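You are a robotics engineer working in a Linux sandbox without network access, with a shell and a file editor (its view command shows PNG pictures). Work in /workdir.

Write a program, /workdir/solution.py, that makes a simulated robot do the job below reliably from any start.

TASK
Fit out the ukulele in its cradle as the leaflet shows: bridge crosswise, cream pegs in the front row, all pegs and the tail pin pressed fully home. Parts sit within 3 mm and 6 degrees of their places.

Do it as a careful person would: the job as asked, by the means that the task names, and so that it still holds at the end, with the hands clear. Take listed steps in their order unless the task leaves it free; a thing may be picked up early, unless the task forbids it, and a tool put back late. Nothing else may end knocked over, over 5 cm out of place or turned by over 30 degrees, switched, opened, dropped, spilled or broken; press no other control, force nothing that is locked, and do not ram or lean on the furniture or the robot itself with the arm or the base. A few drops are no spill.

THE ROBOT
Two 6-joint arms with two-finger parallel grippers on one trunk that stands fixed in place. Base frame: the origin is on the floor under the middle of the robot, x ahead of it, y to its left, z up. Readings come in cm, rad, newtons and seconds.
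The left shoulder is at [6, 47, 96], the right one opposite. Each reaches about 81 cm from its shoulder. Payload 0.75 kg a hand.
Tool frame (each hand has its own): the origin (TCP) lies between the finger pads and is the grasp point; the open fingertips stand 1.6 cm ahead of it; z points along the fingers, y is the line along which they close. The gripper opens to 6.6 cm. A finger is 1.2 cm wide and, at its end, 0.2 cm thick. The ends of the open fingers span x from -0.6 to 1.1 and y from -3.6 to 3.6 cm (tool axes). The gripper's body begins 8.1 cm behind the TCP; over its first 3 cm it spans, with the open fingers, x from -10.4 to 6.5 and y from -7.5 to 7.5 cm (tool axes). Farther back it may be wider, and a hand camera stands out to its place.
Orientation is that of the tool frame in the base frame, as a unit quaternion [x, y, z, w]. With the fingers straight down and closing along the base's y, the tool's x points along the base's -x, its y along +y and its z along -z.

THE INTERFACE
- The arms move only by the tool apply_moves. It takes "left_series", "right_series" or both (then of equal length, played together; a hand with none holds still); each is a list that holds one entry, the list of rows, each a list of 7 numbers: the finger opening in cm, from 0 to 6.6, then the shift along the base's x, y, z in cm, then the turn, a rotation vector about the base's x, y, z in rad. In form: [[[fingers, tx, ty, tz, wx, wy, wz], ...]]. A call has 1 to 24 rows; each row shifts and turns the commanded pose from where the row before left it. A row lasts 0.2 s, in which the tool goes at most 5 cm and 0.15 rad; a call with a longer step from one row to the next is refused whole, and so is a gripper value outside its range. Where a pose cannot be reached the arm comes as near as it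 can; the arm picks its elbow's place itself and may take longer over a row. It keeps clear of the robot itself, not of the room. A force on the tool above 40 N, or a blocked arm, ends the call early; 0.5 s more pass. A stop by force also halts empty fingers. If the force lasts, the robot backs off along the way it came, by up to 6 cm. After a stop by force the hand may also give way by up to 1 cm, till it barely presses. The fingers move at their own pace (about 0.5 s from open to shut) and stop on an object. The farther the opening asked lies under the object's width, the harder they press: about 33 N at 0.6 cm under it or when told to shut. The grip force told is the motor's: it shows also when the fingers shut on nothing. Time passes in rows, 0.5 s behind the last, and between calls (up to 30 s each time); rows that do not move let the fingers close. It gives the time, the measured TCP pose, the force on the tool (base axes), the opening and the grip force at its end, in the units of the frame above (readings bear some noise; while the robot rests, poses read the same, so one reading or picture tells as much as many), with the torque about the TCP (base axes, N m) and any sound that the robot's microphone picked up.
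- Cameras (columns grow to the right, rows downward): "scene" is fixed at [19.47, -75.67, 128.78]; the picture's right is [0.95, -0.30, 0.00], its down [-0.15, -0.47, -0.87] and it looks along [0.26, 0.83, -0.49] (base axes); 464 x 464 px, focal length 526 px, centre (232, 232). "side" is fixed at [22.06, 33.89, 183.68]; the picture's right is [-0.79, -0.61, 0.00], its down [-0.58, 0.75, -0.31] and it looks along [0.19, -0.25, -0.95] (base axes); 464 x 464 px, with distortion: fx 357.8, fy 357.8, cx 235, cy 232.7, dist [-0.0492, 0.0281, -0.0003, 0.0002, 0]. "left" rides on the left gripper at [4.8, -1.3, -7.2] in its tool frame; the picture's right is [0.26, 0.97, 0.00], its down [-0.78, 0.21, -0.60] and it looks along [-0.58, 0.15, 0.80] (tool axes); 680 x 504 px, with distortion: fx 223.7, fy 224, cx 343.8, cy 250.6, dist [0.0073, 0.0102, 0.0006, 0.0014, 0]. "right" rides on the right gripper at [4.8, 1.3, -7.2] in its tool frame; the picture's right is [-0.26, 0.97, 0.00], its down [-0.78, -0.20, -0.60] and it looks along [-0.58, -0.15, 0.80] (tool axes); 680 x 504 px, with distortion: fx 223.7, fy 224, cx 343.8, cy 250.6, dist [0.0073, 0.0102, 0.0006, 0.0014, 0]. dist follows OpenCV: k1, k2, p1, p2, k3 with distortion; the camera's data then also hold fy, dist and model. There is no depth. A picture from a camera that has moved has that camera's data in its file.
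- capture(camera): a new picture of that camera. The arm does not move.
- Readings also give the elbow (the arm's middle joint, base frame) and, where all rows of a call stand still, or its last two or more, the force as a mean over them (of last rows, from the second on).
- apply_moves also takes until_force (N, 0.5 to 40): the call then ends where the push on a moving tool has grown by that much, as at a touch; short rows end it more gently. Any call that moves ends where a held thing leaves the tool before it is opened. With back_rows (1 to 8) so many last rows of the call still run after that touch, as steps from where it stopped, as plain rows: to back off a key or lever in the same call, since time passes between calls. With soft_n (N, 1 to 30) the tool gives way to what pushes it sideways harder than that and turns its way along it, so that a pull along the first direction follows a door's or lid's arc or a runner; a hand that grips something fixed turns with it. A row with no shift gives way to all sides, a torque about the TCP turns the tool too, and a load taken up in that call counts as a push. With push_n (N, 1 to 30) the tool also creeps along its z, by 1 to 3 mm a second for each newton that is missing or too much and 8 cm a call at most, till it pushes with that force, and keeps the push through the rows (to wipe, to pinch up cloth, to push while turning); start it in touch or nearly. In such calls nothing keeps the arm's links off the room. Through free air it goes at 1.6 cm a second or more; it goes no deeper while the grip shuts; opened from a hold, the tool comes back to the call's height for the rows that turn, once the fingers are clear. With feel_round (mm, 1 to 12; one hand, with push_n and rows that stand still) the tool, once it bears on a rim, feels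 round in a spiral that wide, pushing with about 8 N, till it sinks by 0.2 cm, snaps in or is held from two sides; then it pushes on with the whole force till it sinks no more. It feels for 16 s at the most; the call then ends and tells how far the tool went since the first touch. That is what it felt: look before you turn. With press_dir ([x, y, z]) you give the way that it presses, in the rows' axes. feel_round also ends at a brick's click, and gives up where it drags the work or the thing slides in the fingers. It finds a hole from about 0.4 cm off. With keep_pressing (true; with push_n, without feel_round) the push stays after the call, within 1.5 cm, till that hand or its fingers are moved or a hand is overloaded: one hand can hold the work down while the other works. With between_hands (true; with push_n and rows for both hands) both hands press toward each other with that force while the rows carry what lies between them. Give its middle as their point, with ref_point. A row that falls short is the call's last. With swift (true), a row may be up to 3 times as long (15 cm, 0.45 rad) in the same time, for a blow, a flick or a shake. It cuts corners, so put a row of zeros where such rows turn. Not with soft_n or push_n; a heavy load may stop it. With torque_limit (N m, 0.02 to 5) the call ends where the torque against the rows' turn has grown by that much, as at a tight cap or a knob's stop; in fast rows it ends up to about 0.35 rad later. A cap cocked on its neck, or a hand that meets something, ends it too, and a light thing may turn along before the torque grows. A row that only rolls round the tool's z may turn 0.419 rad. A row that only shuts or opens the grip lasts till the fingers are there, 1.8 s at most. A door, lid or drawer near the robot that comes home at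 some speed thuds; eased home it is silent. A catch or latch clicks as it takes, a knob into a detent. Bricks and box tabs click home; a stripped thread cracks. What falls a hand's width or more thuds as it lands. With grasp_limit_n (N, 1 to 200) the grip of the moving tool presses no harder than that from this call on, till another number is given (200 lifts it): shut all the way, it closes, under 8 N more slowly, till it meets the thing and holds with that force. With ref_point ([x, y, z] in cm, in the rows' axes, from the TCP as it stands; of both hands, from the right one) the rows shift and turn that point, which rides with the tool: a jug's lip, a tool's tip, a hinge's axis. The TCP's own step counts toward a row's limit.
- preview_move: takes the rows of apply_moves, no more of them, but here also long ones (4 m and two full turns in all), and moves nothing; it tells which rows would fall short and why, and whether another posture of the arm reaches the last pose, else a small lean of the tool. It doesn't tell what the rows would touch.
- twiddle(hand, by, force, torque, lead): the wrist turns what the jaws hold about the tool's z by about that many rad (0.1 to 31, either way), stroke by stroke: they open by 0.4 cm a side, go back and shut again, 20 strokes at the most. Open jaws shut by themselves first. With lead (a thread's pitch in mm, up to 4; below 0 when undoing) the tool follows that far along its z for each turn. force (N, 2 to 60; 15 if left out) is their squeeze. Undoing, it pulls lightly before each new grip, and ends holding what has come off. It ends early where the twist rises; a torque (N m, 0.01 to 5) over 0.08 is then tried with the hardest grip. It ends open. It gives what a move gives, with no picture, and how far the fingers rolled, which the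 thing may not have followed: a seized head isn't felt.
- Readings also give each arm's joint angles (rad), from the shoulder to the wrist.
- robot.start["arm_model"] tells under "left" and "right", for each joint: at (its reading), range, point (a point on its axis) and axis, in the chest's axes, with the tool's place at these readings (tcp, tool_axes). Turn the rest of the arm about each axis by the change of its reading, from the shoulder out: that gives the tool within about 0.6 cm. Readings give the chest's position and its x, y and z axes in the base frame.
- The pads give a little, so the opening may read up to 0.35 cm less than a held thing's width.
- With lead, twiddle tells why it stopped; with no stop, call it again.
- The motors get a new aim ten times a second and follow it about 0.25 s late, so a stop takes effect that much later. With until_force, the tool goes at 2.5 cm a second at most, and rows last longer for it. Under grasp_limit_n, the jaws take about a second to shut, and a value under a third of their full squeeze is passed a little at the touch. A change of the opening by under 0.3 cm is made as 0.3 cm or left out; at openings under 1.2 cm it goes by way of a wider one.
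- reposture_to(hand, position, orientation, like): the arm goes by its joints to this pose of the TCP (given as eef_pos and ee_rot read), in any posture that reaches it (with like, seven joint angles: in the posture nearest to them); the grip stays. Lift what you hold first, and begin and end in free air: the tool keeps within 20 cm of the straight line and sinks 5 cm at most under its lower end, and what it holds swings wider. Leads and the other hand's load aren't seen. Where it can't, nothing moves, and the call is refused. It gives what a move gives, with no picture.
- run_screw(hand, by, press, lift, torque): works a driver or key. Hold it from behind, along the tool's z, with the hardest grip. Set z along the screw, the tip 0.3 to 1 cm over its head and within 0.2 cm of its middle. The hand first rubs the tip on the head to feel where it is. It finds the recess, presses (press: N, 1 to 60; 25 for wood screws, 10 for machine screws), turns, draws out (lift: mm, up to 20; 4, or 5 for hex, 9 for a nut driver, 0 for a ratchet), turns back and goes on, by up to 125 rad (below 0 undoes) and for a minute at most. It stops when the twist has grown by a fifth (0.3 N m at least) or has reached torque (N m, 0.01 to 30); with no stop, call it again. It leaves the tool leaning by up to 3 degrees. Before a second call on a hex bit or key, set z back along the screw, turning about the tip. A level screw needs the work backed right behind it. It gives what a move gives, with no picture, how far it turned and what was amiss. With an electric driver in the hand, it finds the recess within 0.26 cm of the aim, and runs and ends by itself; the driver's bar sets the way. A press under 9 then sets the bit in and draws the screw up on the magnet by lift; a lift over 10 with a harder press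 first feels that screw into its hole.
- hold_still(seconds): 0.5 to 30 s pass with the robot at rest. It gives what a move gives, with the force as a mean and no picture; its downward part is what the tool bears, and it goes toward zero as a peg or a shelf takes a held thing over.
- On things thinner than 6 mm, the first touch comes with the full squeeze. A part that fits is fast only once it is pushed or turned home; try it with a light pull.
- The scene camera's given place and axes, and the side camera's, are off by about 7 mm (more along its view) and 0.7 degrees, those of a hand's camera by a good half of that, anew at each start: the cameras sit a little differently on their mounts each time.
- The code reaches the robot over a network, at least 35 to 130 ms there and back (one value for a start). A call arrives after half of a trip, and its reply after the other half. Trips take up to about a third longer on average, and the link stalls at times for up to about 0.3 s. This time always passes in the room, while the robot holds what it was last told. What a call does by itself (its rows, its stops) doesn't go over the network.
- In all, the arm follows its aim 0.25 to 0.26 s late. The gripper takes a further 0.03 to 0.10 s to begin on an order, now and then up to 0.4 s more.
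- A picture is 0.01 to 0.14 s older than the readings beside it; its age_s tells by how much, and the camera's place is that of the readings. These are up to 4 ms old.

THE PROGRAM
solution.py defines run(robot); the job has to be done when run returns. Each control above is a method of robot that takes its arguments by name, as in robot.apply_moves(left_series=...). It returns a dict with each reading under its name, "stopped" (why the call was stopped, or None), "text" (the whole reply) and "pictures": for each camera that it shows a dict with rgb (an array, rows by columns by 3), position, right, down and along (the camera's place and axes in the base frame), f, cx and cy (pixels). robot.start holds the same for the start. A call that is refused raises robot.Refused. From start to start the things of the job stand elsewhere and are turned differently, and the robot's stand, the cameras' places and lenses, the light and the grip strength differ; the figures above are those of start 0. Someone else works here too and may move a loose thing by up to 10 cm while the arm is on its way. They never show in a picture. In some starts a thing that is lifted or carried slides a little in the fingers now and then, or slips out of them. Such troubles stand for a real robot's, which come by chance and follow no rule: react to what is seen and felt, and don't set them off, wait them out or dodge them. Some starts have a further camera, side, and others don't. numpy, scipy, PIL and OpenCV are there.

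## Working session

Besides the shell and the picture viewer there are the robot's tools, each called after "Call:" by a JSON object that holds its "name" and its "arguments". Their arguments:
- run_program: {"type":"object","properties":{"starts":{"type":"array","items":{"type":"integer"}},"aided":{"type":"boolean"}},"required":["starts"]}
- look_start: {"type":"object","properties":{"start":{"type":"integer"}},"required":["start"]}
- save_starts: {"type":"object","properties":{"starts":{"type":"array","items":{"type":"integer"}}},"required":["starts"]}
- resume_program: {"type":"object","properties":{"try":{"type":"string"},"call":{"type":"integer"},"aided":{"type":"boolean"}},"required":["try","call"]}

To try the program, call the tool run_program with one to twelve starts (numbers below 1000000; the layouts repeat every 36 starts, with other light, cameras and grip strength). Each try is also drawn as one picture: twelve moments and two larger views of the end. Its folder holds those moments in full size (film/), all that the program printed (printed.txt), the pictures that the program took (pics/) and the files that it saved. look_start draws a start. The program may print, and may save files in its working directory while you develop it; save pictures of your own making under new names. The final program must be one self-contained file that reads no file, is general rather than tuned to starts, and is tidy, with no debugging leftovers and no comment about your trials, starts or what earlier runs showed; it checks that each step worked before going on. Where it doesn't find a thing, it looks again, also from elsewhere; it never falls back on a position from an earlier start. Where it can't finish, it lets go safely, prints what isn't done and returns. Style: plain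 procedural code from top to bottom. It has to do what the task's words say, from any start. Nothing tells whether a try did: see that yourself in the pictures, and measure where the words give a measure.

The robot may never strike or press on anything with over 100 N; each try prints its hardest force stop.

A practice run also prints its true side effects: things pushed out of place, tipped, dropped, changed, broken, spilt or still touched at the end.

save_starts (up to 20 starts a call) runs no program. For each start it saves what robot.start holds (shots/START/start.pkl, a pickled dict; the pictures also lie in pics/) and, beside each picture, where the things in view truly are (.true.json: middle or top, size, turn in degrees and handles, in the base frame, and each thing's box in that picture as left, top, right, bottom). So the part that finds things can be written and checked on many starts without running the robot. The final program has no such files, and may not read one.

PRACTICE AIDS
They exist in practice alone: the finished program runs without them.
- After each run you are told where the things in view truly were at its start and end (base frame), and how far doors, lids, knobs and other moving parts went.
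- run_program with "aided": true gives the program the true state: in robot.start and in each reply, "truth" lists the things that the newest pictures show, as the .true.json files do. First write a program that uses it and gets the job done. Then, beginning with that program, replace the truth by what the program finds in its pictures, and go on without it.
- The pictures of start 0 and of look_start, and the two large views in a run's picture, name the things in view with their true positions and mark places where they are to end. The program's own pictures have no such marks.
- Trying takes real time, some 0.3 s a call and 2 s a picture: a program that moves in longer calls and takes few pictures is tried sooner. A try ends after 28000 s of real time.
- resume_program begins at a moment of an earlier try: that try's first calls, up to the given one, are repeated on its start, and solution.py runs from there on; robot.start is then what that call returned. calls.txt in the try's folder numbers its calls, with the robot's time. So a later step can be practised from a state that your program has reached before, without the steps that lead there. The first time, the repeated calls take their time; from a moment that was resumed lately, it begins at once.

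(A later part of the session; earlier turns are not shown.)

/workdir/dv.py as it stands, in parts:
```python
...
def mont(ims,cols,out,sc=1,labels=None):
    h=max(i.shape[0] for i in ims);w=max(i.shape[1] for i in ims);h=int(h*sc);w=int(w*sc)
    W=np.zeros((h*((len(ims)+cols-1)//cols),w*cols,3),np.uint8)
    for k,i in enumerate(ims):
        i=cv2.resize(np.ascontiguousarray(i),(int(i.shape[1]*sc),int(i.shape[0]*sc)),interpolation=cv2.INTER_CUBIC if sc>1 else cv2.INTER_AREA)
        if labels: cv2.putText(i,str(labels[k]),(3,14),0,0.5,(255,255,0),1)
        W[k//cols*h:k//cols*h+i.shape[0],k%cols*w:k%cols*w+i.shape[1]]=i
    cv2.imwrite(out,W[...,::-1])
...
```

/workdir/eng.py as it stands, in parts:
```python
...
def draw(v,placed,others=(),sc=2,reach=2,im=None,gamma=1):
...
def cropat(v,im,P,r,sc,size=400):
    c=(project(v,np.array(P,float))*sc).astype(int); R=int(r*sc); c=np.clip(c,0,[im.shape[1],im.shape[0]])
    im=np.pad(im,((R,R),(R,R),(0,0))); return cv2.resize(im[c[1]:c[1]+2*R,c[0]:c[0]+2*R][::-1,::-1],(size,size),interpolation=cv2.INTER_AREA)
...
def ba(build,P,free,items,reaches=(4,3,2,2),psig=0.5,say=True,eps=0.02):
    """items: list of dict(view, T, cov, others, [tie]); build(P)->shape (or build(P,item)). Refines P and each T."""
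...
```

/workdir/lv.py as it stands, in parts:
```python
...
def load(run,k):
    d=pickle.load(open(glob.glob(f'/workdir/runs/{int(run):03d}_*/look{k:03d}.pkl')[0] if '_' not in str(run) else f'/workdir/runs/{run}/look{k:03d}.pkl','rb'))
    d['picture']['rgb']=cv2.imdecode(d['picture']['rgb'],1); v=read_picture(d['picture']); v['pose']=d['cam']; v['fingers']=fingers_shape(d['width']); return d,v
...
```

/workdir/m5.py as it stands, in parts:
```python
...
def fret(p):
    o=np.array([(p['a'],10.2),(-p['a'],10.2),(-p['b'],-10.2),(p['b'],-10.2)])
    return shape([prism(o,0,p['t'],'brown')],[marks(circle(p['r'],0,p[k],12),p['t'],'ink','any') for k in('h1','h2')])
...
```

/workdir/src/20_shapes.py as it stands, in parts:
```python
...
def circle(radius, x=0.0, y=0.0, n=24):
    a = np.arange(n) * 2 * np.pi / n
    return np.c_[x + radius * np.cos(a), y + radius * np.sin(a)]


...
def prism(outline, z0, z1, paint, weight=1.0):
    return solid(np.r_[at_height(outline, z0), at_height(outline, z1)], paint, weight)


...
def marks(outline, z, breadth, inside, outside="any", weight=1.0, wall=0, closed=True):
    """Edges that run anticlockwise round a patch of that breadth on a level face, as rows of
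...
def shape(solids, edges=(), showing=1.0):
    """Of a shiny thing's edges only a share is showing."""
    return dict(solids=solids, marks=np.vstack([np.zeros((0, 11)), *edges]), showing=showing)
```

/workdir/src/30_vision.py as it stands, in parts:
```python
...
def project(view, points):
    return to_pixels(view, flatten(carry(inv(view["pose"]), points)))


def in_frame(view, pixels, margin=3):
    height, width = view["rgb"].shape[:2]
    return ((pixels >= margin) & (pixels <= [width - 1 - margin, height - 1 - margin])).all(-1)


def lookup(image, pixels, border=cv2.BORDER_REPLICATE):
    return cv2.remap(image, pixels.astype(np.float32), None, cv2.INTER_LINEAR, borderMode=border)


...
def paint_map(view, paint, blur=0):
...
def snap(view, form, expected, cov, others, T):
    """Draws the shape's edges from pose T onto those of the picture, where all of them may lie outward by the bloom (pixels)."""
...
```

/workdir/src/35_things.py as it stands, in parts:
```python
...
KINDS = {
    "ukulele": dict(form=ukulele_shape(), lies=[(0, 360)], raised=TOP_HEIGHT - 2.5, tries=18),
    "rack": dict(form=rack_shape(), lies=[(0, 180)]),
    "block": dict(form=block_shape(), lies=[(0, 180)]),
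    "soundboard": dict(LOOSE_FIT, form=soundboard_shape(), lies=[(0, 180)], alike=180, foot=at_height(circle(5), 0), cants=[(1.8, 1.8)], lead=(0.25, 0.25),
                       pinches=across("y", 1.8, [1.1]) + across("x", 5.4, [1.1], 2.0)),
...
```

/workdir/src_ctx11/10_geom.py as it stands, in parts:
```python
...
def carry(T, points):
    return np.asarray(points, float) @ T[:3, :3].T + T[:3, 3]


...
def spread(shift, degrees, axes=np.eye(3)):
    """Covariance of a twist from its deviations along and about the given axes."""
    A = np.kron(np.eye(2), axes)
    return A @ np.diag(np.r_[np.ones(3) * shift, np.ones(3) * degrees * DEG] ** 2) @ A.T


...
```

View /workdir/v/a.png

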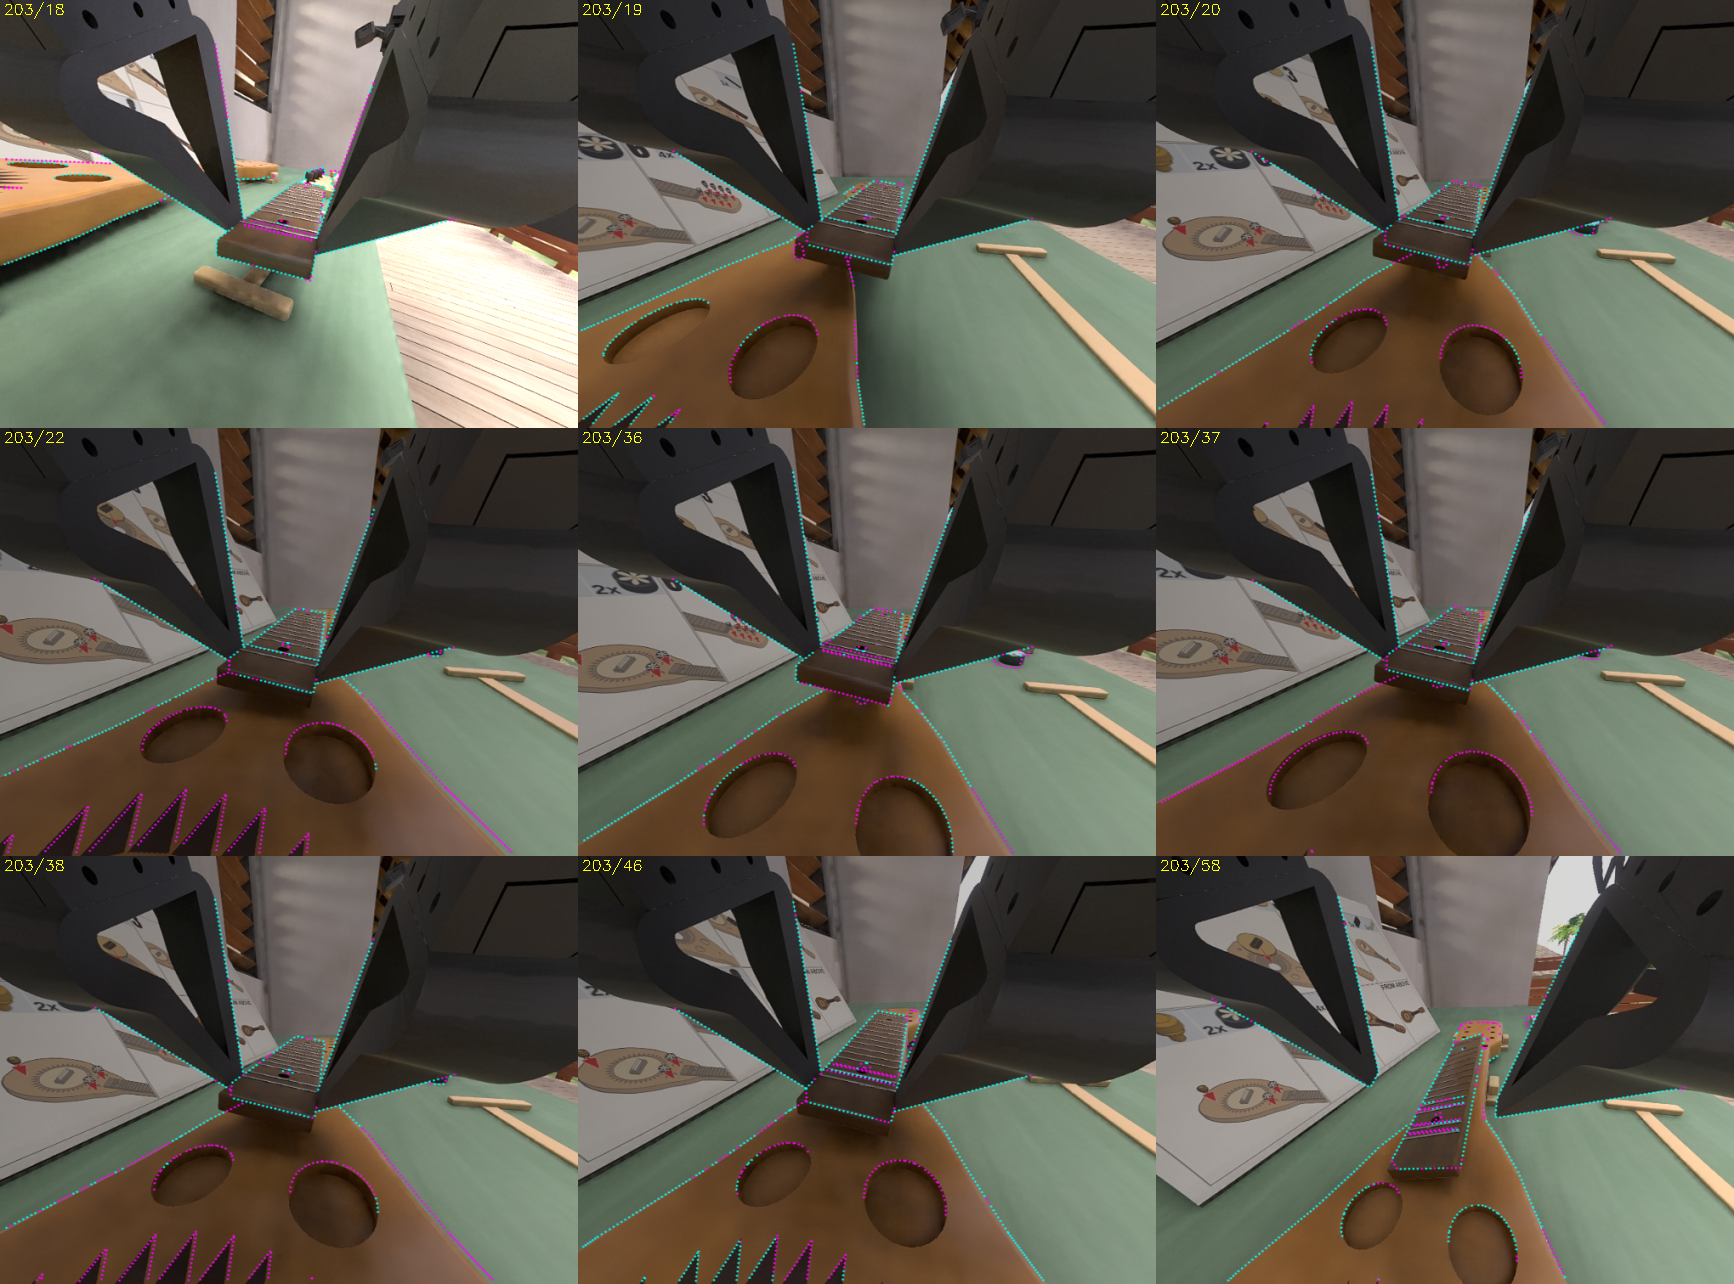

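```bash
cd /workdir && sed -n 40,66p src/20_shapes.py; cat > t63.py <<'EOF'
from lv import *
ims=[]; L=[a.split('/') for a in sys.argv[1:]]
for run,k in L:
    d,v=load(run,int(k)); F=d['after']['fretboard']; e=[y for y in (8,-8)][int(np.linalg.norm(carry(F,[0,-8,0])-v['pose'][:3,3])<np.linalg.norm(carry(F,[0,8,0])-v['pose'][:3,3]))]
    im=draw(v,[(KINDS['fretboard']['form'],F)],[(v['fingers'],d['after'][d['hand']])],sc=4,gamma=0.6); ims.append(cropat(v,im,carry(F,[0,e,0.8]),75,4,600))
mont(ims,3,'/workdir/v/a.png',1,[r[9:]+'/'+k for r,k in L])
EOF
rm -f v/a.png; python3 t63.py 036_start203/18 036_start203/36 036_start203/37 031_start104/16 031_start116/18 036_start207/17
python3 - <<'EOF'
import sys; sys.argv=['x']
from lv import *
for run,k in (('036_start203',22),('036_start203',38),('027_start67',54),('031_start116',18)):
    d,v=load(run,k); paint_map(v,0); U=d['after']['ukulele']; F=d['after']['fretboard']
    P=[(0,-7.2,0),(4.5,-7,0),(-4.5,-7,0),(0,-9,0),(0,-10.5,0),(0,-12,0),(-2.7,-8.5,-0.6)] if '67' not in run else [(0,7.5,0),(-2,7.5,0),(-4,6,0),(-6,4,0),(-3,9,0)]
    px=project(v,carry(U,np.array([P],float))); print(run,k,[lookup(v['maps']['hue'],px)[0][i].round(2).tolist() for i in range(len(P)) if in_frame(v,px[0][i])])
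    if '67' not in run: px=project(v,carry(F,np.array([[(0,9.5,0.8),(0,10.2,0.4),(1,3,0.8)]],float))); print('   board',lookup(v['maps']['hue'],px)[0].round(2).tolist())
EOF
```

```text
    middle = points.mean(0)
    return dict(points=points, planes=planes, paint=PAINT[paint], weight=weight, middle=middle,
                radius=np.linalg.norm(points - middle, axis=1).max())


def prism(outline, z0, z1, paint, weight=1.0):
    return solid(np.r_[at_height(outline, z0), at_height(outline, z1)], paint, weight)


def lathe(profile, paint, weight=1.0, x=0.0, y=0.0):
    return solid(np.vstack([at_height(circle(r, x, y), z) for r, z in profile]), paint, weight)


def marks(outline, z, breadth, inside, outside="any", weight=1.0, wall=0, closed=True):
    """Edges that run anticlockwise round a patch of that breadth on a level face, as rows of
    start, end, inner paint, outer paint, weight, the wall below (+1: seen, -1: hidden, 0: either), and breadth."""
    a = at_height(outline, z)
    rest = np.tile([PAINT[inside], PAINT[outside], weight, wall, breadth], (len(a), 1))
    rows = np.c_[a, np.roll(a, -1, 0), rest]
    return rows if closed else rows[:-1]


def shape(solids, edges=(), showing=1.0):
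    """Of a shiny thing's edges only a share is showing."""
    return dict(solids=solids, marks=np.vstack([np.zeros((0, 11)), *edges]), showing=showing)


036_start203 22 [[0.5899999737739563, -0.3199999928474426, -1.0700000524520874], [0.5699999928474426, -0.2800000011920929, -0.9300000071525574], [0.5099999904632568, -0.07000000029802322, -0.6100000143051147], [0.6000000238418579, -0.46000000834465027, -1.100000023841858], [0.6499999761581421, -0.44999998807907104, -2.0299999713897705], [0.6000000238418579, -0.27000001072883606, -2.0], [0.5699999928474426, -0.25, -1.409999966621399]]
   board [[0.4099999964237213, -0.009999999776482582, -1.1299999952316284], [0.4099999964237213, -0.03999999910593033, -1.25], [0.3199999928474426, 0.07999999821186066, -0.5699999928474426]]
036_start203 38 [[0.5899999737739563, -0.36000001430511475, -0.9700000286102295], [0.6000000238418579, -0.3400000035762787, -0.9200000166893005], [0.5, -0.03999999910593033, -0.550000011920929], [0.6100000143051147, -0.47999998927116394, -1.059999942779541], [0.6600000262260437, -0.6299999952316284, -1.840000033378601], [0.6600000262260437, -0.5199999809265137, -2.0], [0.5600000023841858, -0.23999999463558197, -1.2799999713897705]]
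   board [[0.4000000059604645, -0.0, -1.100000023841858], [0.4099999964237213, -0.009999999776482582, -1.190000057220459], [0.3199999928474426, 0.09000000357627869, -0.5199999809265137]]
027_start67 54 [[0.4000000059604645, 0.05000000074505806, -0.8199999928474426], [0.5799999833106995, -0.3799999952316284, -1.0199999809265137], [0.6000000238418579, -0.33000001311302185, -1.0700000524520874], [0.5600000023841858, -0.17000000178813934, -0.36000001430511475]]
031_start116 18 [[0.6399999856948853, -0.3700000047683716, -0.3700000047683716], [0.6499999761581421, -0.5099999904632568, -0.5099999904632568], [0.6600000262260437, -0.550000011920929, -0.550000011920929], [0.6800000071525574, -0.6499999761581421, -0.7300000190734863], [0.6499999761581421, -0.4099999964237213, -0.5299999713897705]]
   board [[0.4099999964237213, 0.029999999329447746, -0.8399999737739563], [0.6399999856948853, -0.4300000071525574, -1.25], [0.33000001311302185, 0.10999999940395355, -0.3799999952316284]]
```

View /workdir/v/a.png

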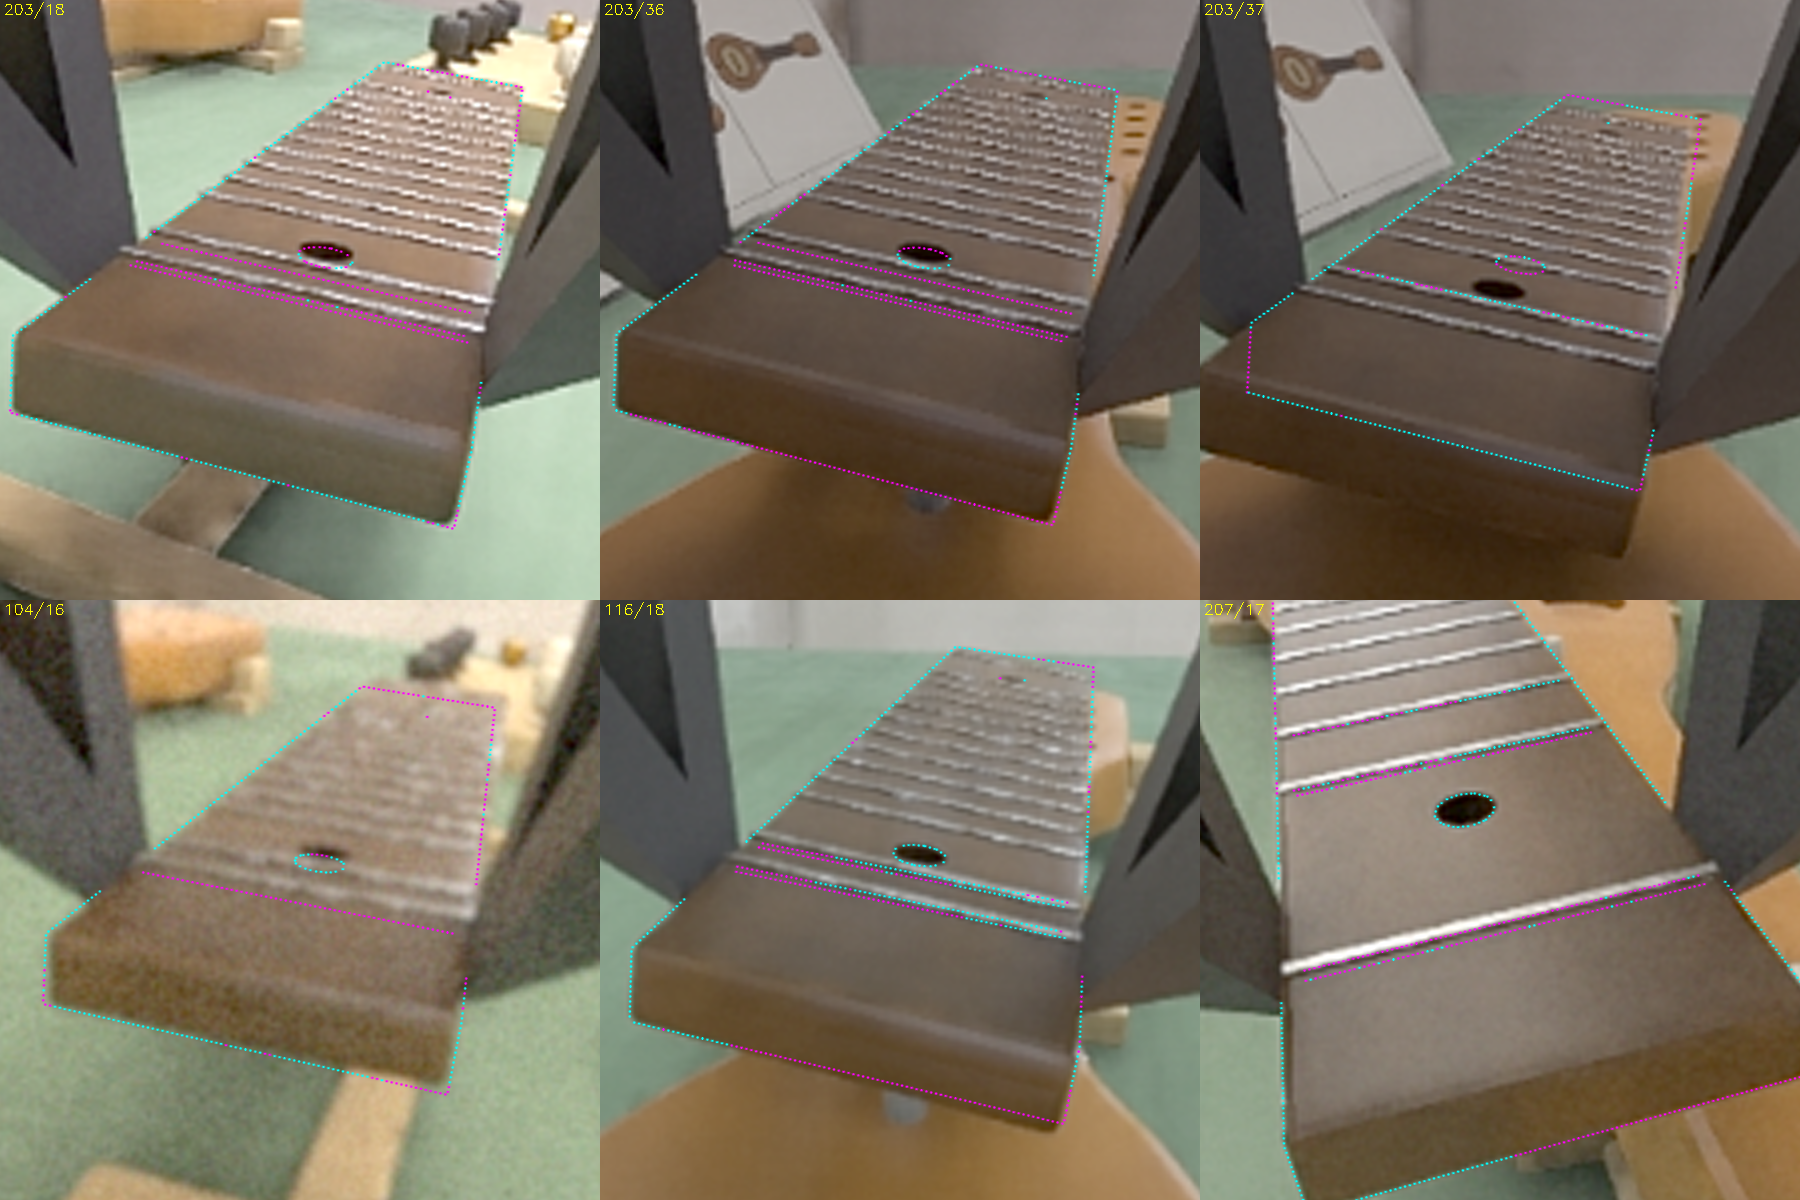

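```bash
cd /workdir && python3 - <<'EOF'
import json,glob
for f in glob.glob('/workdir/shots/100/pics/*.true.json')[:1]:
    for t in json.load(open(f))['things']:
        if 'fret' in t['name']: print(t)
EOF
cat > t64.py <<'EOF'
"""fretboard geometry from logged views"""
from lv import *
items=[]
for run in sorted(glob.glob('runs/03[16]_*')):
    run=run[5:]; L=open(f'runs/{run}/log.txt').read().split('\n')
    a=[int(l.split()[0]) for l in L if '===== soundboard' in l][0]; b=[int(l.split()[0]) for l in L if '===== fretboard' in l][0]
    ks=[a+1,a+2,a+3]+([b] if '203' not in run else [])
    for k in ks:
        d,v=load(run,k)
        if 'fretboard' not in d['after']: continue
        F=d['after']['fretboard']; others=[(v['fingers'],d['after'][d['hand']])]
        items.append(dict(view=v,T=F,cov=spread(0.15,1),others=others,tag=(run,k)))
pickle.dump(items,open('/tmp/fret.pkl','wb')); print(len(items))
def build(P):
    holes=[marks(circle(P['r'],0,y,12),0.8,0.69,'any','brown',2) for y in (6.65,P['h2'])]
    frets=[P['f0']-P['fs']*2**(-k/12) for k in (1,*range(3,13),14,15)]
    sides=[marks(np.array([[-1.9,y-side*P['fw']],[1.9,y-side*P['fw']]])[::-side],P['fz'],0.3,'brown',weight=0.3,closed=False) for y in frets for side in (-1,1)]
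    return shape([prism(np.array([[P['w'],P['y1']],[-P['w'],P['y1']],[-P['w'],P['y0']],[P['w'],P['y0']]]),P['z0'],P['z1'],'brown')],holes+sides)
P=dict(r=0.345,h2=-6.35,f0=21.47,fs=31.72,fw=0.07,fz=0.82,w=2.1,y1=10.2,y0=-10.2,z0=0,z1=0.8)
P=ba(build,P,['r','f0','fs','fw','fz','w','y1','y0','z0','z1'],items,reaches=(4,3,3,2,2))
EOF
python3 t64.py
```

```text
{'name': 'dark fretboard', 'centre': [41.5, -12.4, 75.0], 'size': [20.4, 4.2, 0.9], 'yaw': -77.0, 'tilt': 15, 'foot_top_z': [74.0, 76.0], 'box': [230, 234, 295, 259]}
79
reach 4 mad 0.21 51950
reach 3 mad 0.204 52137
reach 3 mad 0.203 52203
reach 2 mad 0.194 51764
reach 2 mad 0.193 51647
r=0.356(0.001), f0=21.348(0.010), fs=31.499(0.011), fw=0.055(0.001), fz=0.856(0.004), w=2.092(0.002), y1=10.242(0.009), y0=-10.134(0.005), z0=-0.068(0.008), z1=0.739(0.005)
```

```bash
cd /workdir && cat > t65.py <<'EOF'
from lv import *
items=pickle.load(open('/tmp/fret.pkl','rb'))
def build(P):
    holes=[marks(circle(P['r'],0,y,12),P['hz'],0.69,'any','brown',2) for y in (6.65,P['h2'])]
    frets=[P['f0']-P['fs']*2**(-k/12) for k in (1,*range(3,13),14,15)]
    sides=[marks(np.array([[-1.9,y-side*P['fw']],[1.9,y-side*P['fw']]])[::-side],P['fz'],0.3,'brown',weight=0.3,closed=False) for y in frets for side in (-1,1)]
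    return shape([prism(np.array([[P['w'],P['y1']],[-P['w'],P['y1']],[-P['w'],P['y0']],[P['w'],P['y0']]]),P['z0'],P['z1'],'brown')],holes+sides)
P=dict(r=0.35,h2=-6.35,f0=21.35,fs=31.5,fw=0.055,fz=0.9,w=2.1,y1=10.24,y0=-10.13,z0=0,z1=0.8,hz=0.82)
P=ba(build,P,['r','f0','fs','fw','fz','w','y1','y0','hz','z1','h2'],items,reaches=(3,3,2,2,2))
old=KINDS['fretboard']['form']; new=build(P); r=[]
for it in items:
    a=snap(it['view'],old,it['T0'],it['cov'],it['others'],it['T0']); b=snap(it['view'],new,it['T0'],it['cov'],it['others'],it['T']); r.append((a['share'],b['share']))
print(np.mean(r,0))
EOF
python3 t65.py
```

```text
reach 3 mad 0.187 44309
reach 3 mad 0.203 51890
reach 2 mad 0.193 51531
reach 2 mad 0.193 51579
reach 2 mad 0.194 51621
r=0.356(0.001), f0=21.358(0.011), fs=31.557(0.014), fw=0.055(0.001), fz=0.915(0.007), w=2.094(0.002), y1=10.240(0.009), y0=-10.181(0.009), hz=0.862(0.008), z1=0.800(0.009), h2=-6.393(0.007)
[0.805 0.88 ]
```

```bash
cd /workdir && wc -c src/* && cat src/20_shapes* src/30_vision*
```

```text
  193 src/00_head.py
 1932 src/10_geom.py
 2894 src/15_kinematics.py
 3197 src/20_shapes.py
14665 src/30_vision.py
 8890 src/35_things.py
13981 src/40_scene.py
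 9170 src/50_arm.py
 8099 src/60_plan.py
 4818 src/70_survey.py
18737 src/75_hands.py
 3285 src/80_job.py
89861 total
# ---------------------------------------------------------------- shapes

# A paint is a box in (log red/green, log blue/green, log green), taken against the table's green. A second box is for gloss or glare.
PAINTS = {
    "table": [[(-0.09, 0.09), (-0.12, 0.12), (-0.85, 0.45)]],
    "orange": [[(0.46, 0.72), (-0.75, -0.03), (-0.62, 0.35)], [(0.34, 0.50), (-0.03, 0.20), (-0.10, 0.70)]],
    "wood": [[(0.31, 0.44), (-0.32, -0.04), (-0.40, 0.55)], [(0.26, 0.42), (-0.10, 0.09), (0.18, 0.70)]],
    "cream": [[(0.18, 0.31), (0.04, 0.25), (-0.45, 0.90)]],
    "brown": [[(0.30, 0.62), (-0.35, 0.15), (-1.50, -0.35)], [(0.28, 0.45), (0.00, 0.25), (-0.80, -0.08)]],
    "black": [[(-0.15, 0.60), (-0.45, 0.45), (-4.00, -0.85)]],
    "ebony": [[(-0.15, 0.45), (-0.30, 0.50), (-4.00, -1.00)], [(0.13, 0.32), (0.08, 0.32), (-1.00, -0.25)]],
    "ink": [[(-0.10, 1.60), (-1.60, 0.45), (-4.00, -0.55)]],
    "brass": [[(0.05, 1.00), (-2.20, -0.66), (-1.60, 0.10)], [(0.30, 0.60), (-1.10, -0.52), (-0.05, 0.90)]],
    "shell": [[(-0.35, 0.55), (-0.30, 0.35), (-3.00, -0.70)], [(0.05, 0.30), (0.12, 0.35), (-0.90, 1.20)]],
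    "petal": [[(0.12, 0.32), (0.02, 0.30), (-0.25, 1.20)]],
    "any": [[(-9, 9), (-9, 9), (-9, 9)]],
}
PAINT = {name: k for k, name in enumerate(PAINTS)}
PAINT_BOX = np.array([[boxes[0], boxes[-1]] for boxes in PAINTS.values()], np.float32)
PAINT_SOFT = np.array([0.05, 0.08, 0.14], np.float32)


def circle(radius, x=0.0, y=0.0, n=24):
    a = np.arange(n) * 2 * np.pi / n
    return np.c_[x + radius * np.cos(a), y + radius * np.sin(a)]


def oblong(length, width, x=0.0, y=0.0):
    return np.array([[1, 1], [-1, 1], [-1, -1], [1, -1]]) * [length / 2, width / 2] + [x, y]


def at_height(outline, z):
    return np.c_[outline, np.full(len(outline), float(z))]


def solid(points, paint, weight=1.0):
    """A convex piece. Its outline in a picture is fitted with that weight."""
    points = np.asarray(points, float)
    planes = np.unique(np.round(ConvexHull(points).equations, 5), axis=0)
    middle = points.mean(0)
    return dict(points=points, planes=planes, paint=PAINT[paint], weight=weight, middle=middle,
                radius=np.linalg.norm(points - middle, axis=1).max())


def prism(outline, z0, z1, paint, weight=1.0):
    return solid(np.r_[at_height(outline, z0), at_height(outline, z1)], paint, weight)


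def lathe(profile, paint, weight=1.0, x=0.0, y=0.0):
    return solid(np.vstack([at_height(circle(r, x, y), z) for r, z in profile]), paint, weight)


def marks(outline, z, breadth, inside, outside="any", weight=1.0, wall=0, closed=True):
    """Edges that run anticlockwise round a patch of that breadth on a level face, as rows of
    start, end, inner paint, outer paint, weight, the wall below (+1: seen, -1: hidden, 0: either), and breadth."""
    a = at_height(outline, z)
    rest = np.tile([PAINT[inside], PAINT[outside], weight, wall, breadth], (len(a), 1))
    rows = np.c_[a, np.roll(a, -1, 0), rest]
    return rows if closed else rows[:-1]


def shape(solids, edges=(), showing=1.0):
    """Of a shiny thing's edges only a share is showing."""
    return dict(solids=solids, marks=np.vstack([np.zeros((0, 11)), *edges]), showing=showing)


# ---------------------------------------------------------------- fitting shapes to pictures

GAMMA = 2.2
BLOOM = 0.3
SHAPE_ERROR = 0.03


def restore_red(rgb, table):
    """Gives burnt-out pixels the red that the warm paints of the job have for their green and blue."""
    red, green, blue = np.moveaxis((rgb + 1) / table, -1, 0)
    ceiling = max(np.percentile(red[::4, ::4], 99.8), 1.3)
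    burnt = np.clip((red / ceiling - 0.91) / 0.04, 0, 1) * (red > 1.07 * green)
    rgb[..., 0] += burnt * np.maximum(green * np.minimum(1.55 * (green / blue) ** 1.5, 1.5) - red, 0) * table[0]


def read_picture(picture):
    """A picture brought to even exposure, with the colour of the table in it and the camera's lens."""
    rgb = picture["rgb"].astype(np.float32)
    few = rgb[::4, ::4].reshape(-1, 3)
    log = np.log(few + 2)
    green = (2 * log[:, 1] - log[:, 0] - log[:, 2] > 0.25) & (log[:, 1] > log[:, 0] + 0.03) & (few[:, 1] > 0.35 * np.percentile(few[:, 1], 80))
    table = np.median(few[green], axis=0) if green.mean() > 0.01 else np.array([0.83, 1, 0.76]) * 0.8 * np.percentile(few[:, 1], 80)
    gain = 120 / max(table[1], 5)
    restore_red(rgb, table + 1)
    return dict(rgb=rgb * np.float32(gain), table=np.log(table * gain + 6).astype(np.float32), maps={},
                dist=np.array(picture.get("dist", np.zeros(5)), float), focal=np.array([picture["f"], picture.get("fy", picture["f"])]),
                centre=np.array([picture["cx"], picture["cy"]]) - 0.5)


def to_pixels(view, flat):
    """Pixels of points given on the plane one unit ahead of the camera."""
    k1, k2, p1, p2, _ = view["dist"]
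    x, y = np.clip(flat[..., 0], -4, 4), np.clip(flat[..., 1], -4, 4)
    r2 = x * x + y * y
    gain = 1 + k1 * r2 + k2 * r2 * r2
    bent = np.stack([x * gain + 2 * p1 * x * y + p2 * (r2 + 2 * x * x), y * gain + p1 * (r2 + 2 * y * y) + 2 * p2 * x * y], -1)
    return bent * view["focal"] + view["centre"]


def from_pixels(view, pixels):
    flat = (np.asarray(pixels, float) - view["centre"]) / view["focal"]
    for _ in range(12):
        flat = flat + 0.8 * (pixels - to_pixels(view, flat)) / view["focal"]
    return np.concatenate([flat, np.ones(flat.shape[:-1] + (1,))], -1)


def flatten(points):
    return points[..., :2] / np.maximum(points[..., 2:], 0.3)


def project(view, points):
    return to_pixels(view, flatten(carry(inv(view["pose"]), points)))


def in_frame(view, pixels, margin=3):
    height, width = view["rgb"].shape[:2]
    return ((pixels >= margin) & (pixels <= [width - 1 - margin, height - 1 - margin])).all(-1)


def lookup(image, pixels, border=cv2.BORDER_REPLICATE):
    return cv2.remap(image, pixels.astype(np.float32), None, cv2.INTER_LINEAR, borderMode=border)


def hues(view, rgb):
    log = np.log(np.maximum(rgb, 0) + 6) - view["table"]
    return np.stack([log[..., 0] - log[..., 1], log[..., 2] - log[..., 1], log[..., 1]], -1)


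def likeness(hue, boxes):
    excess = [np.maximum(np.maximum(boxes[..., k, :, 0] - hue, hue - boxes[..., k, :, 1]), 0) / PAINT_SOFT for k in (0, 1)]
    return np.exp(-0.5 * np.minimum(*(np.einsum("...i,...i", e, e) for e in excess)))


def paint_map(view, paint, blur=0):
    maps = view["maps"]
    if "hue" not in maps:
        maps["hue"] = hues(view, cv2.GaussianBlur(view["rgb"], (0, 0), 0.7))
    if (paint, blur) not in maps:
        maps[paint, blur] = (cv2.GaussianBlur(paint_map(view, paint), (0, 0), blur) if blur
                             else likeness(maps["hue"], PAINT_BOX[paint]))
    return maps[paint, blur]


def cast(rays, pieces, own=None):
    """Depth and paint of what rays from the camera meet first. Pieces are (solid, its pose in the camera's frame)."""
    depth, paint = np.full(len(rays), np.inf), np.full(len(rays), PAINT["any"])
    directions = unit(rays)
    for k, (piece, T) in enumerate(pieces):
        middle = carry(T, piece["middle"])
        far = np.linalg.norm(middle)
        near = directions @ middle > (np.sqrt(far ** 2 - piece["radius"] ** 2) if far > piece["radius"] else -far)
        if own is not None:
            near &= own != k
        if not near.any():
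            continue
        normals = piece["planes"][:, :3] @ T[:3, :3].T
        offsets = piece["planes"][:, 3] - normals @ T[:3, 3]
        rate = rays[near] @ normals.T
        rate[np.abs(rate) < 1e-9] = 1e-9
        t = -offsets / rate
        enter, leave = np.where(rate < 0, t, 0).max(1), np.where(rate > 0, t, np.inf).min(1)
        hit = (enter < leave) & (enter < depth[near])
        rows = np.flatnonzero(near)[hit]
        depth[rows], paint[rows] = enter[hit], piece["paint"]
    return depth, paint


def pieces_of(view, placed):
    to_camera = inv(view["pose"])
    return [(piece, to_camera @ T) for form, T in placed for piece in form["solids"]]


def edge_samples(view, placed, others=(), step=3.0, margin=2.0):
    """Points along the edges of the placed shapes that the camera sees past each other and the other shapes."""
    rows, count = [np.zeros((0, 10))], 0
    for form, T in placed:
        C = inv(view["pose"]) @ T
        m = form["marks"]
        a, b = carry(C, m[:, :3]), carry(C, m[:, 3:6])
        wall_seen = (np.cross(b - a, C[:3, 2]) * a).sum(1) < 0
        along, inward = (flatten(a + 0.01 * unit(step)) - flatten(a) for step in (b - a, np.cross(C[:3, 2], b - a)))
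        breadth = 100 * view["focal"][0] * m[:, 10] * np.abs((unit(along)[:, ::-1] * inward) @ [1, -1])
        facing = np.clip((-unit(a) @ C[:3, 2] - 0.12) / 0.55, 0, 1)
        keep = (facing > 0.05) & (breadth > 2.4) & ((m[:, 9] == 0) | ((m[:, 9] > 0) == wall_seen))
        rows.append(np.c_[b, a, m[:, 6:8], m[:, 8] * facing ** 2, np.full(len(m), -1)][keep])
        for piece in form["solids"]:
            points = carry(C, piece["points"])
            if piece["weight"] and points[:, 2].min() > 0.5:
                rim = points[cv2.convexHull(flatten(points).astype(np.float32) * 200, returnPoints=False)[:, 0]]
                rest = np.tile([piece["paint"], PAINT["any"], piece["weight"], count], (len(rim), 1))
                rows.append(np.c_[rim, np.roll(rim, -1, 0), rest])
            count += 1
    rows = np.vstack(rows)
    rows = rows[(rows[:, 2] > 0.5) & (rows[:, 5] > 0.5)]
    ends = to_pixels(view, flatten(rows[:, :6].reshape(-1, 2, 3)))
    lengths = np.minimum(np.linalg.norm(ends[:, 1] - ends[:, 0], axis=1), 900)
    total = np.cumsum(lengths)
    places = np.arange(step / 2, total[-1], step) if len(rows) else np.zeros(0)
    k = np.searchsorted(total, places)
    share = 1 - (total[k] - places) / np.maximum(lengths[k], 1e-9)
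    rows = rows[k]
    share = share * rows[:, 2] / (share * rows[:, 2] + (1 - share) * rows[:, 5])
    points = rows[:, :3] + share[:, None] * (rows[:, 3:6] - rows[:, :3])
    flat = flatten(points)
    pixels = to_pixels(view, flat)
    along = unit(to_pixels(view, flatten(points + 1e-3 * unit(rows[:, 3:6] - rows[:, :3]))) - pixels)
    outward = np.c_[along[:, 1], -along[:, 0]]
    keep = in_frame(view, pixels)
    rows, points, flat, pixels, outward = (v[keep] for v in (rows, points, flat, pixels, outward))
    inside, outside, own = rows[:, 6].astype(int), rows[:, 7].astype(int), rows[:, 9].astype(int)
    pieces, strangers = pieces_of(view, placed), pieces_of(view, others)
    keep = np.ones(len(rows), bool)
    for side in (-1, 1):
        rays = np.c_[flat + side * margin * outward / view["focal"], np.ones(len(flat))]
        (depth, paint), (cover, cover_paint) = cast(rays, pieces, own), cast(rays, strangers)
        keep &= (depth > points[:, 2] - np.where(own < 0, 0.25 + 0.035 * points[:, 2], 0.1)) & (cover > points[:, 2] - 0.1)
    keep &= (own < 0) | (np.where(depth < cover, paint, cover_paint) != inside)
    found = dict(points=carry(view["pose"], points), pixels=pixels, outward=outward, inside=inside, outside=outside, weight=rows[:, 8],
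                 error=np.clip(SHAPE_ERROR * view["focal"][0] / points[:, 2], 1, 2))
    return {name: values[keep] for name, values in found.items()}


def pixel_rates(view, points, pivot):
    """How the pixels of points move as their body is twisted about the pivot."""
    base = project(view, points)
    rates = np.stack([(project(view, points + 0.01 * e) - base) / 0.01 for e in np.eye(3)], -1)
    return np.concatenate([rates, -rates @ skew(points - pivot)], -1)


def find_edges(view, samples, reach):
    """For each sample: how far outward its edge lies in the picture, and how well that edge matches its paints."""
    pixels, outward = samples["pixels"], samples["outward"]
    steps = np.arange(-2 * (reach + 2), 2 * (reach + 2) + 1) / 2
    line = pixels[:, None] + steps[:, None] * outward[:, None]
    along = (outward[:, ::-1] * [1, -1])[:, None]
    profile = sum(lookup(view["rgb"], line + s * along) for s in (-0.8, 0, 0.8)) / 3
    hue = hues(view, profile)
    inner, outer = hue[:, :-8], hue[:, 8:]
    box_in, box_out = PAINT_BOX[samples["inside"]][:, None], PAINT_BOX[samples["outside"]][:, None]
    match = np.where((samples["outside"] == PAINT["any"])[:, None], 1 - 0.7 * likeness(outer, box_in), likeness(outer, box_out))
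    match = match * likeness(inner, box_in)
    contrast = profile[:, 8:] - profile[:, :-8]
    slope = ((profile[:, 5:-3] - profile[:, 3:-5]) * unit(contrast)).sum(-1)
    level = profile[:, 4:-4].mean(-1) + 25
    quality = match * np.clip(slope / level / 0.12 - 0.25, 0, 1)
    peak = (slope[:, 1:-1] >= slope[:, :-2]) & (slope[:, 1:-1] > slope[:, 2:])
    offsets = steps[5:-5]
    worth = peak * quality[:, 1:-1] * np.sqrt(np.maximum(slope[:, 1:-1], 0)) * np.exp(-(offsets / reach) ** 2)
    k, n = worth.argmax(1), np.arange(len(pixels))
    light = (profile[n[:, None], k[:, None] + np.arange(1, 10)] / 120) ** GAMMA
    rise = np.maximum(((light[:, 2:] - light[:, :-2]) * unit(light[:, -1] - light[:, 0])[:, None]).sum(-1), 1e-6) ** 3
    return offsets[k] + rise @ np.arange(-3, 4) / 2 / rise.sum(1), quality[n, k + 1] * peak[n, k]


def sift(view, form, T, cov, others, blurs, dice):
    """The pose within the covariance at which the shape's paints best lie on those of the picture."""
    start, root = T, np.linalg.cholesky(cov)
    mean, scatter = np.zeros(6), 2 * np.eye(6)
    for blur in blurs:
        T = twisted(start, root @ mean)
        s = edge_samples(view, [(form, T)], others, step=max(2.0, blur), margin=1.0)
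        if len(s["pixels"]) < 8:
            return T
        thin = slice(None, None, 1 + len(s["pixels"]) // 260)
        s = {name: values[thin] for name, values in s.items()}
        rates = pixel_rates(view, s["points"], T[:3, 3]) @ root
        free = s["outside"] == PAINT["any"]
        centre = mean
        for _ in range(3):
            tries = np.r_[[mean], dice.multivariate_normal(mean, scatter, 500)]
            pixels = s["pixels"] + np.einsum("nij,kj->kni", rates, tries - centre)
            score = np.zeros(pixels.shape[:2])
            for paint in np.unique(s["inside"]):
                rows, image = s["inside"] == paint, paint_map(view, paint, blur)
                span = (blur + 0.7) * s["outward"][rows]
                score[:, rows] = lookup(image, pixels[:, rows] - span) - lookup(image, pixels[:, rows] + span)
            for paint in np.unique(s["outside"][~free]):
                rows, image = s["outside"] == paint, paint_map(view, paint, blur)
                span = (blur + 0.7) * s["outward"][rows]
                score[:, rows] = (score[:, rows] + lookup(image, pixels[:, rows] + span) - lookup(image, pixels[:, rows] - span)) / 2
            total = (score * in_frame(view, pixels, 0)).mean(1) - 0.002 * (tries ** 2).sum(1)
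            best = tries[np.argsort(-total)[:25]]
            mean, scatter = best[:6].mean(0), 0.85 * np.cov(best.T) + 0.2 * scatter
    return twisted(start, root @ mean)


def snap(view, form, expected, cov, others, T):
    """Draws the shape's edges from pose T onto those of the picture, where all of them may lie outward by the bloom (pixels)."""
    prior = np.diag(np.full(7, BLOOM ** -2))
    prior[:6, :6] = np.linalg.inv(cov)
    for reach in (5, 3, 2):
        s = edge_samples(view, [(form, T)], others, step=2.5)
        if len(s["pixels"]) < 8:
            return dict(pose=expected, cov=cov, share=0.0, count=0)
        offsets, quality = find_edges(view, s, reach)
        rates = np.c_[np.einsum("ni,nij->nj", s["outward"], pixel_rates(view, s["points"], T[:3, 3])), np.ones(len(offsets))]
        offsets, rates = offsets / s["error"], rates / s["error"][:, None]
        gone, twist = np.r_[twist_to(expected, T), 0], np.zeros(7)
        for scale in np.geomspace(0.6 * reach, 0.22 * reach + 0.1, 6):
            weight = 1.5 * quality * s["weight"] / (1 + ((offsets - rates @ twist) / scale) ** 2) ** 2
            information = prior + (rates.T * weight) @ rates
            twist = np.linalg.solve(information, (rates.T * weight) @ offsets - prior @ gone)
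        T = twisted(T, twist[:6])
    good = (quality > 0.25) & (np.abs(offsets - rates @ twist) < 1.0)
    return dict(pose=T, cov=np.linalg.inv(information)[:6, :6], share=np.average(good, weights=s["weight"]) / form["showing"], count=int(good.sum()))


def merit(found):
    return found["share"] * found["count"] ** 0.5


def fit(view, form, T, cov, others=(), start=None, tries=3):
    """Fits a shape that is expected at T, within cov (start: where it is known to show). Gives its pose,
    that pose's covariance, the share of its visible edges that were found, and their number.
    Tries after the third begin at random poses, since a pattern may fit half well a step aside."""
    best = snap(view, form, T, cov, others, T if start is None else start)
    s = edge_samples(view, [(form, T)], others, step=6)
    if start is not None or len(s["pixels"]) < 4:
        return best
    rates = np.einsum("ni,nij->nj", s["outward"], pixel_rates(view, s["points"], T[:3, 3]))
    doubt = np.sqrt(np.einsum("ni,ij,nj", rates, cov, rates) / len(rates))
    blurs = [blur for blur in (16, 10, 6, 3, 1.5) if blur <= max(1.5, min(doubt, 0.3 * np.ptp(s["pixels"], axis=0).max()))]
    dice, rough = np.random.default_rng(0), T
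    for attempt in range(tries):
        if attempt < 3:
            rough = sift(view, form, rough, cov, others, blurs, dice)
        else:
            rough = sift(view, form, twisted(T, dice.multivariate_normal(np.zeros(6), cov / 2)), cov / 4, others, blurs[-4:], dice)
        found = snap(view, form, T, cov, others, rough)
        if merit(found) > 1.05 * merit(best):
            best = found
        if best["share"] > 0.75 or attempt > 1 and (best["share"] > 0.62 or len(s["pixels"]) < 120):
            break
    return best
```

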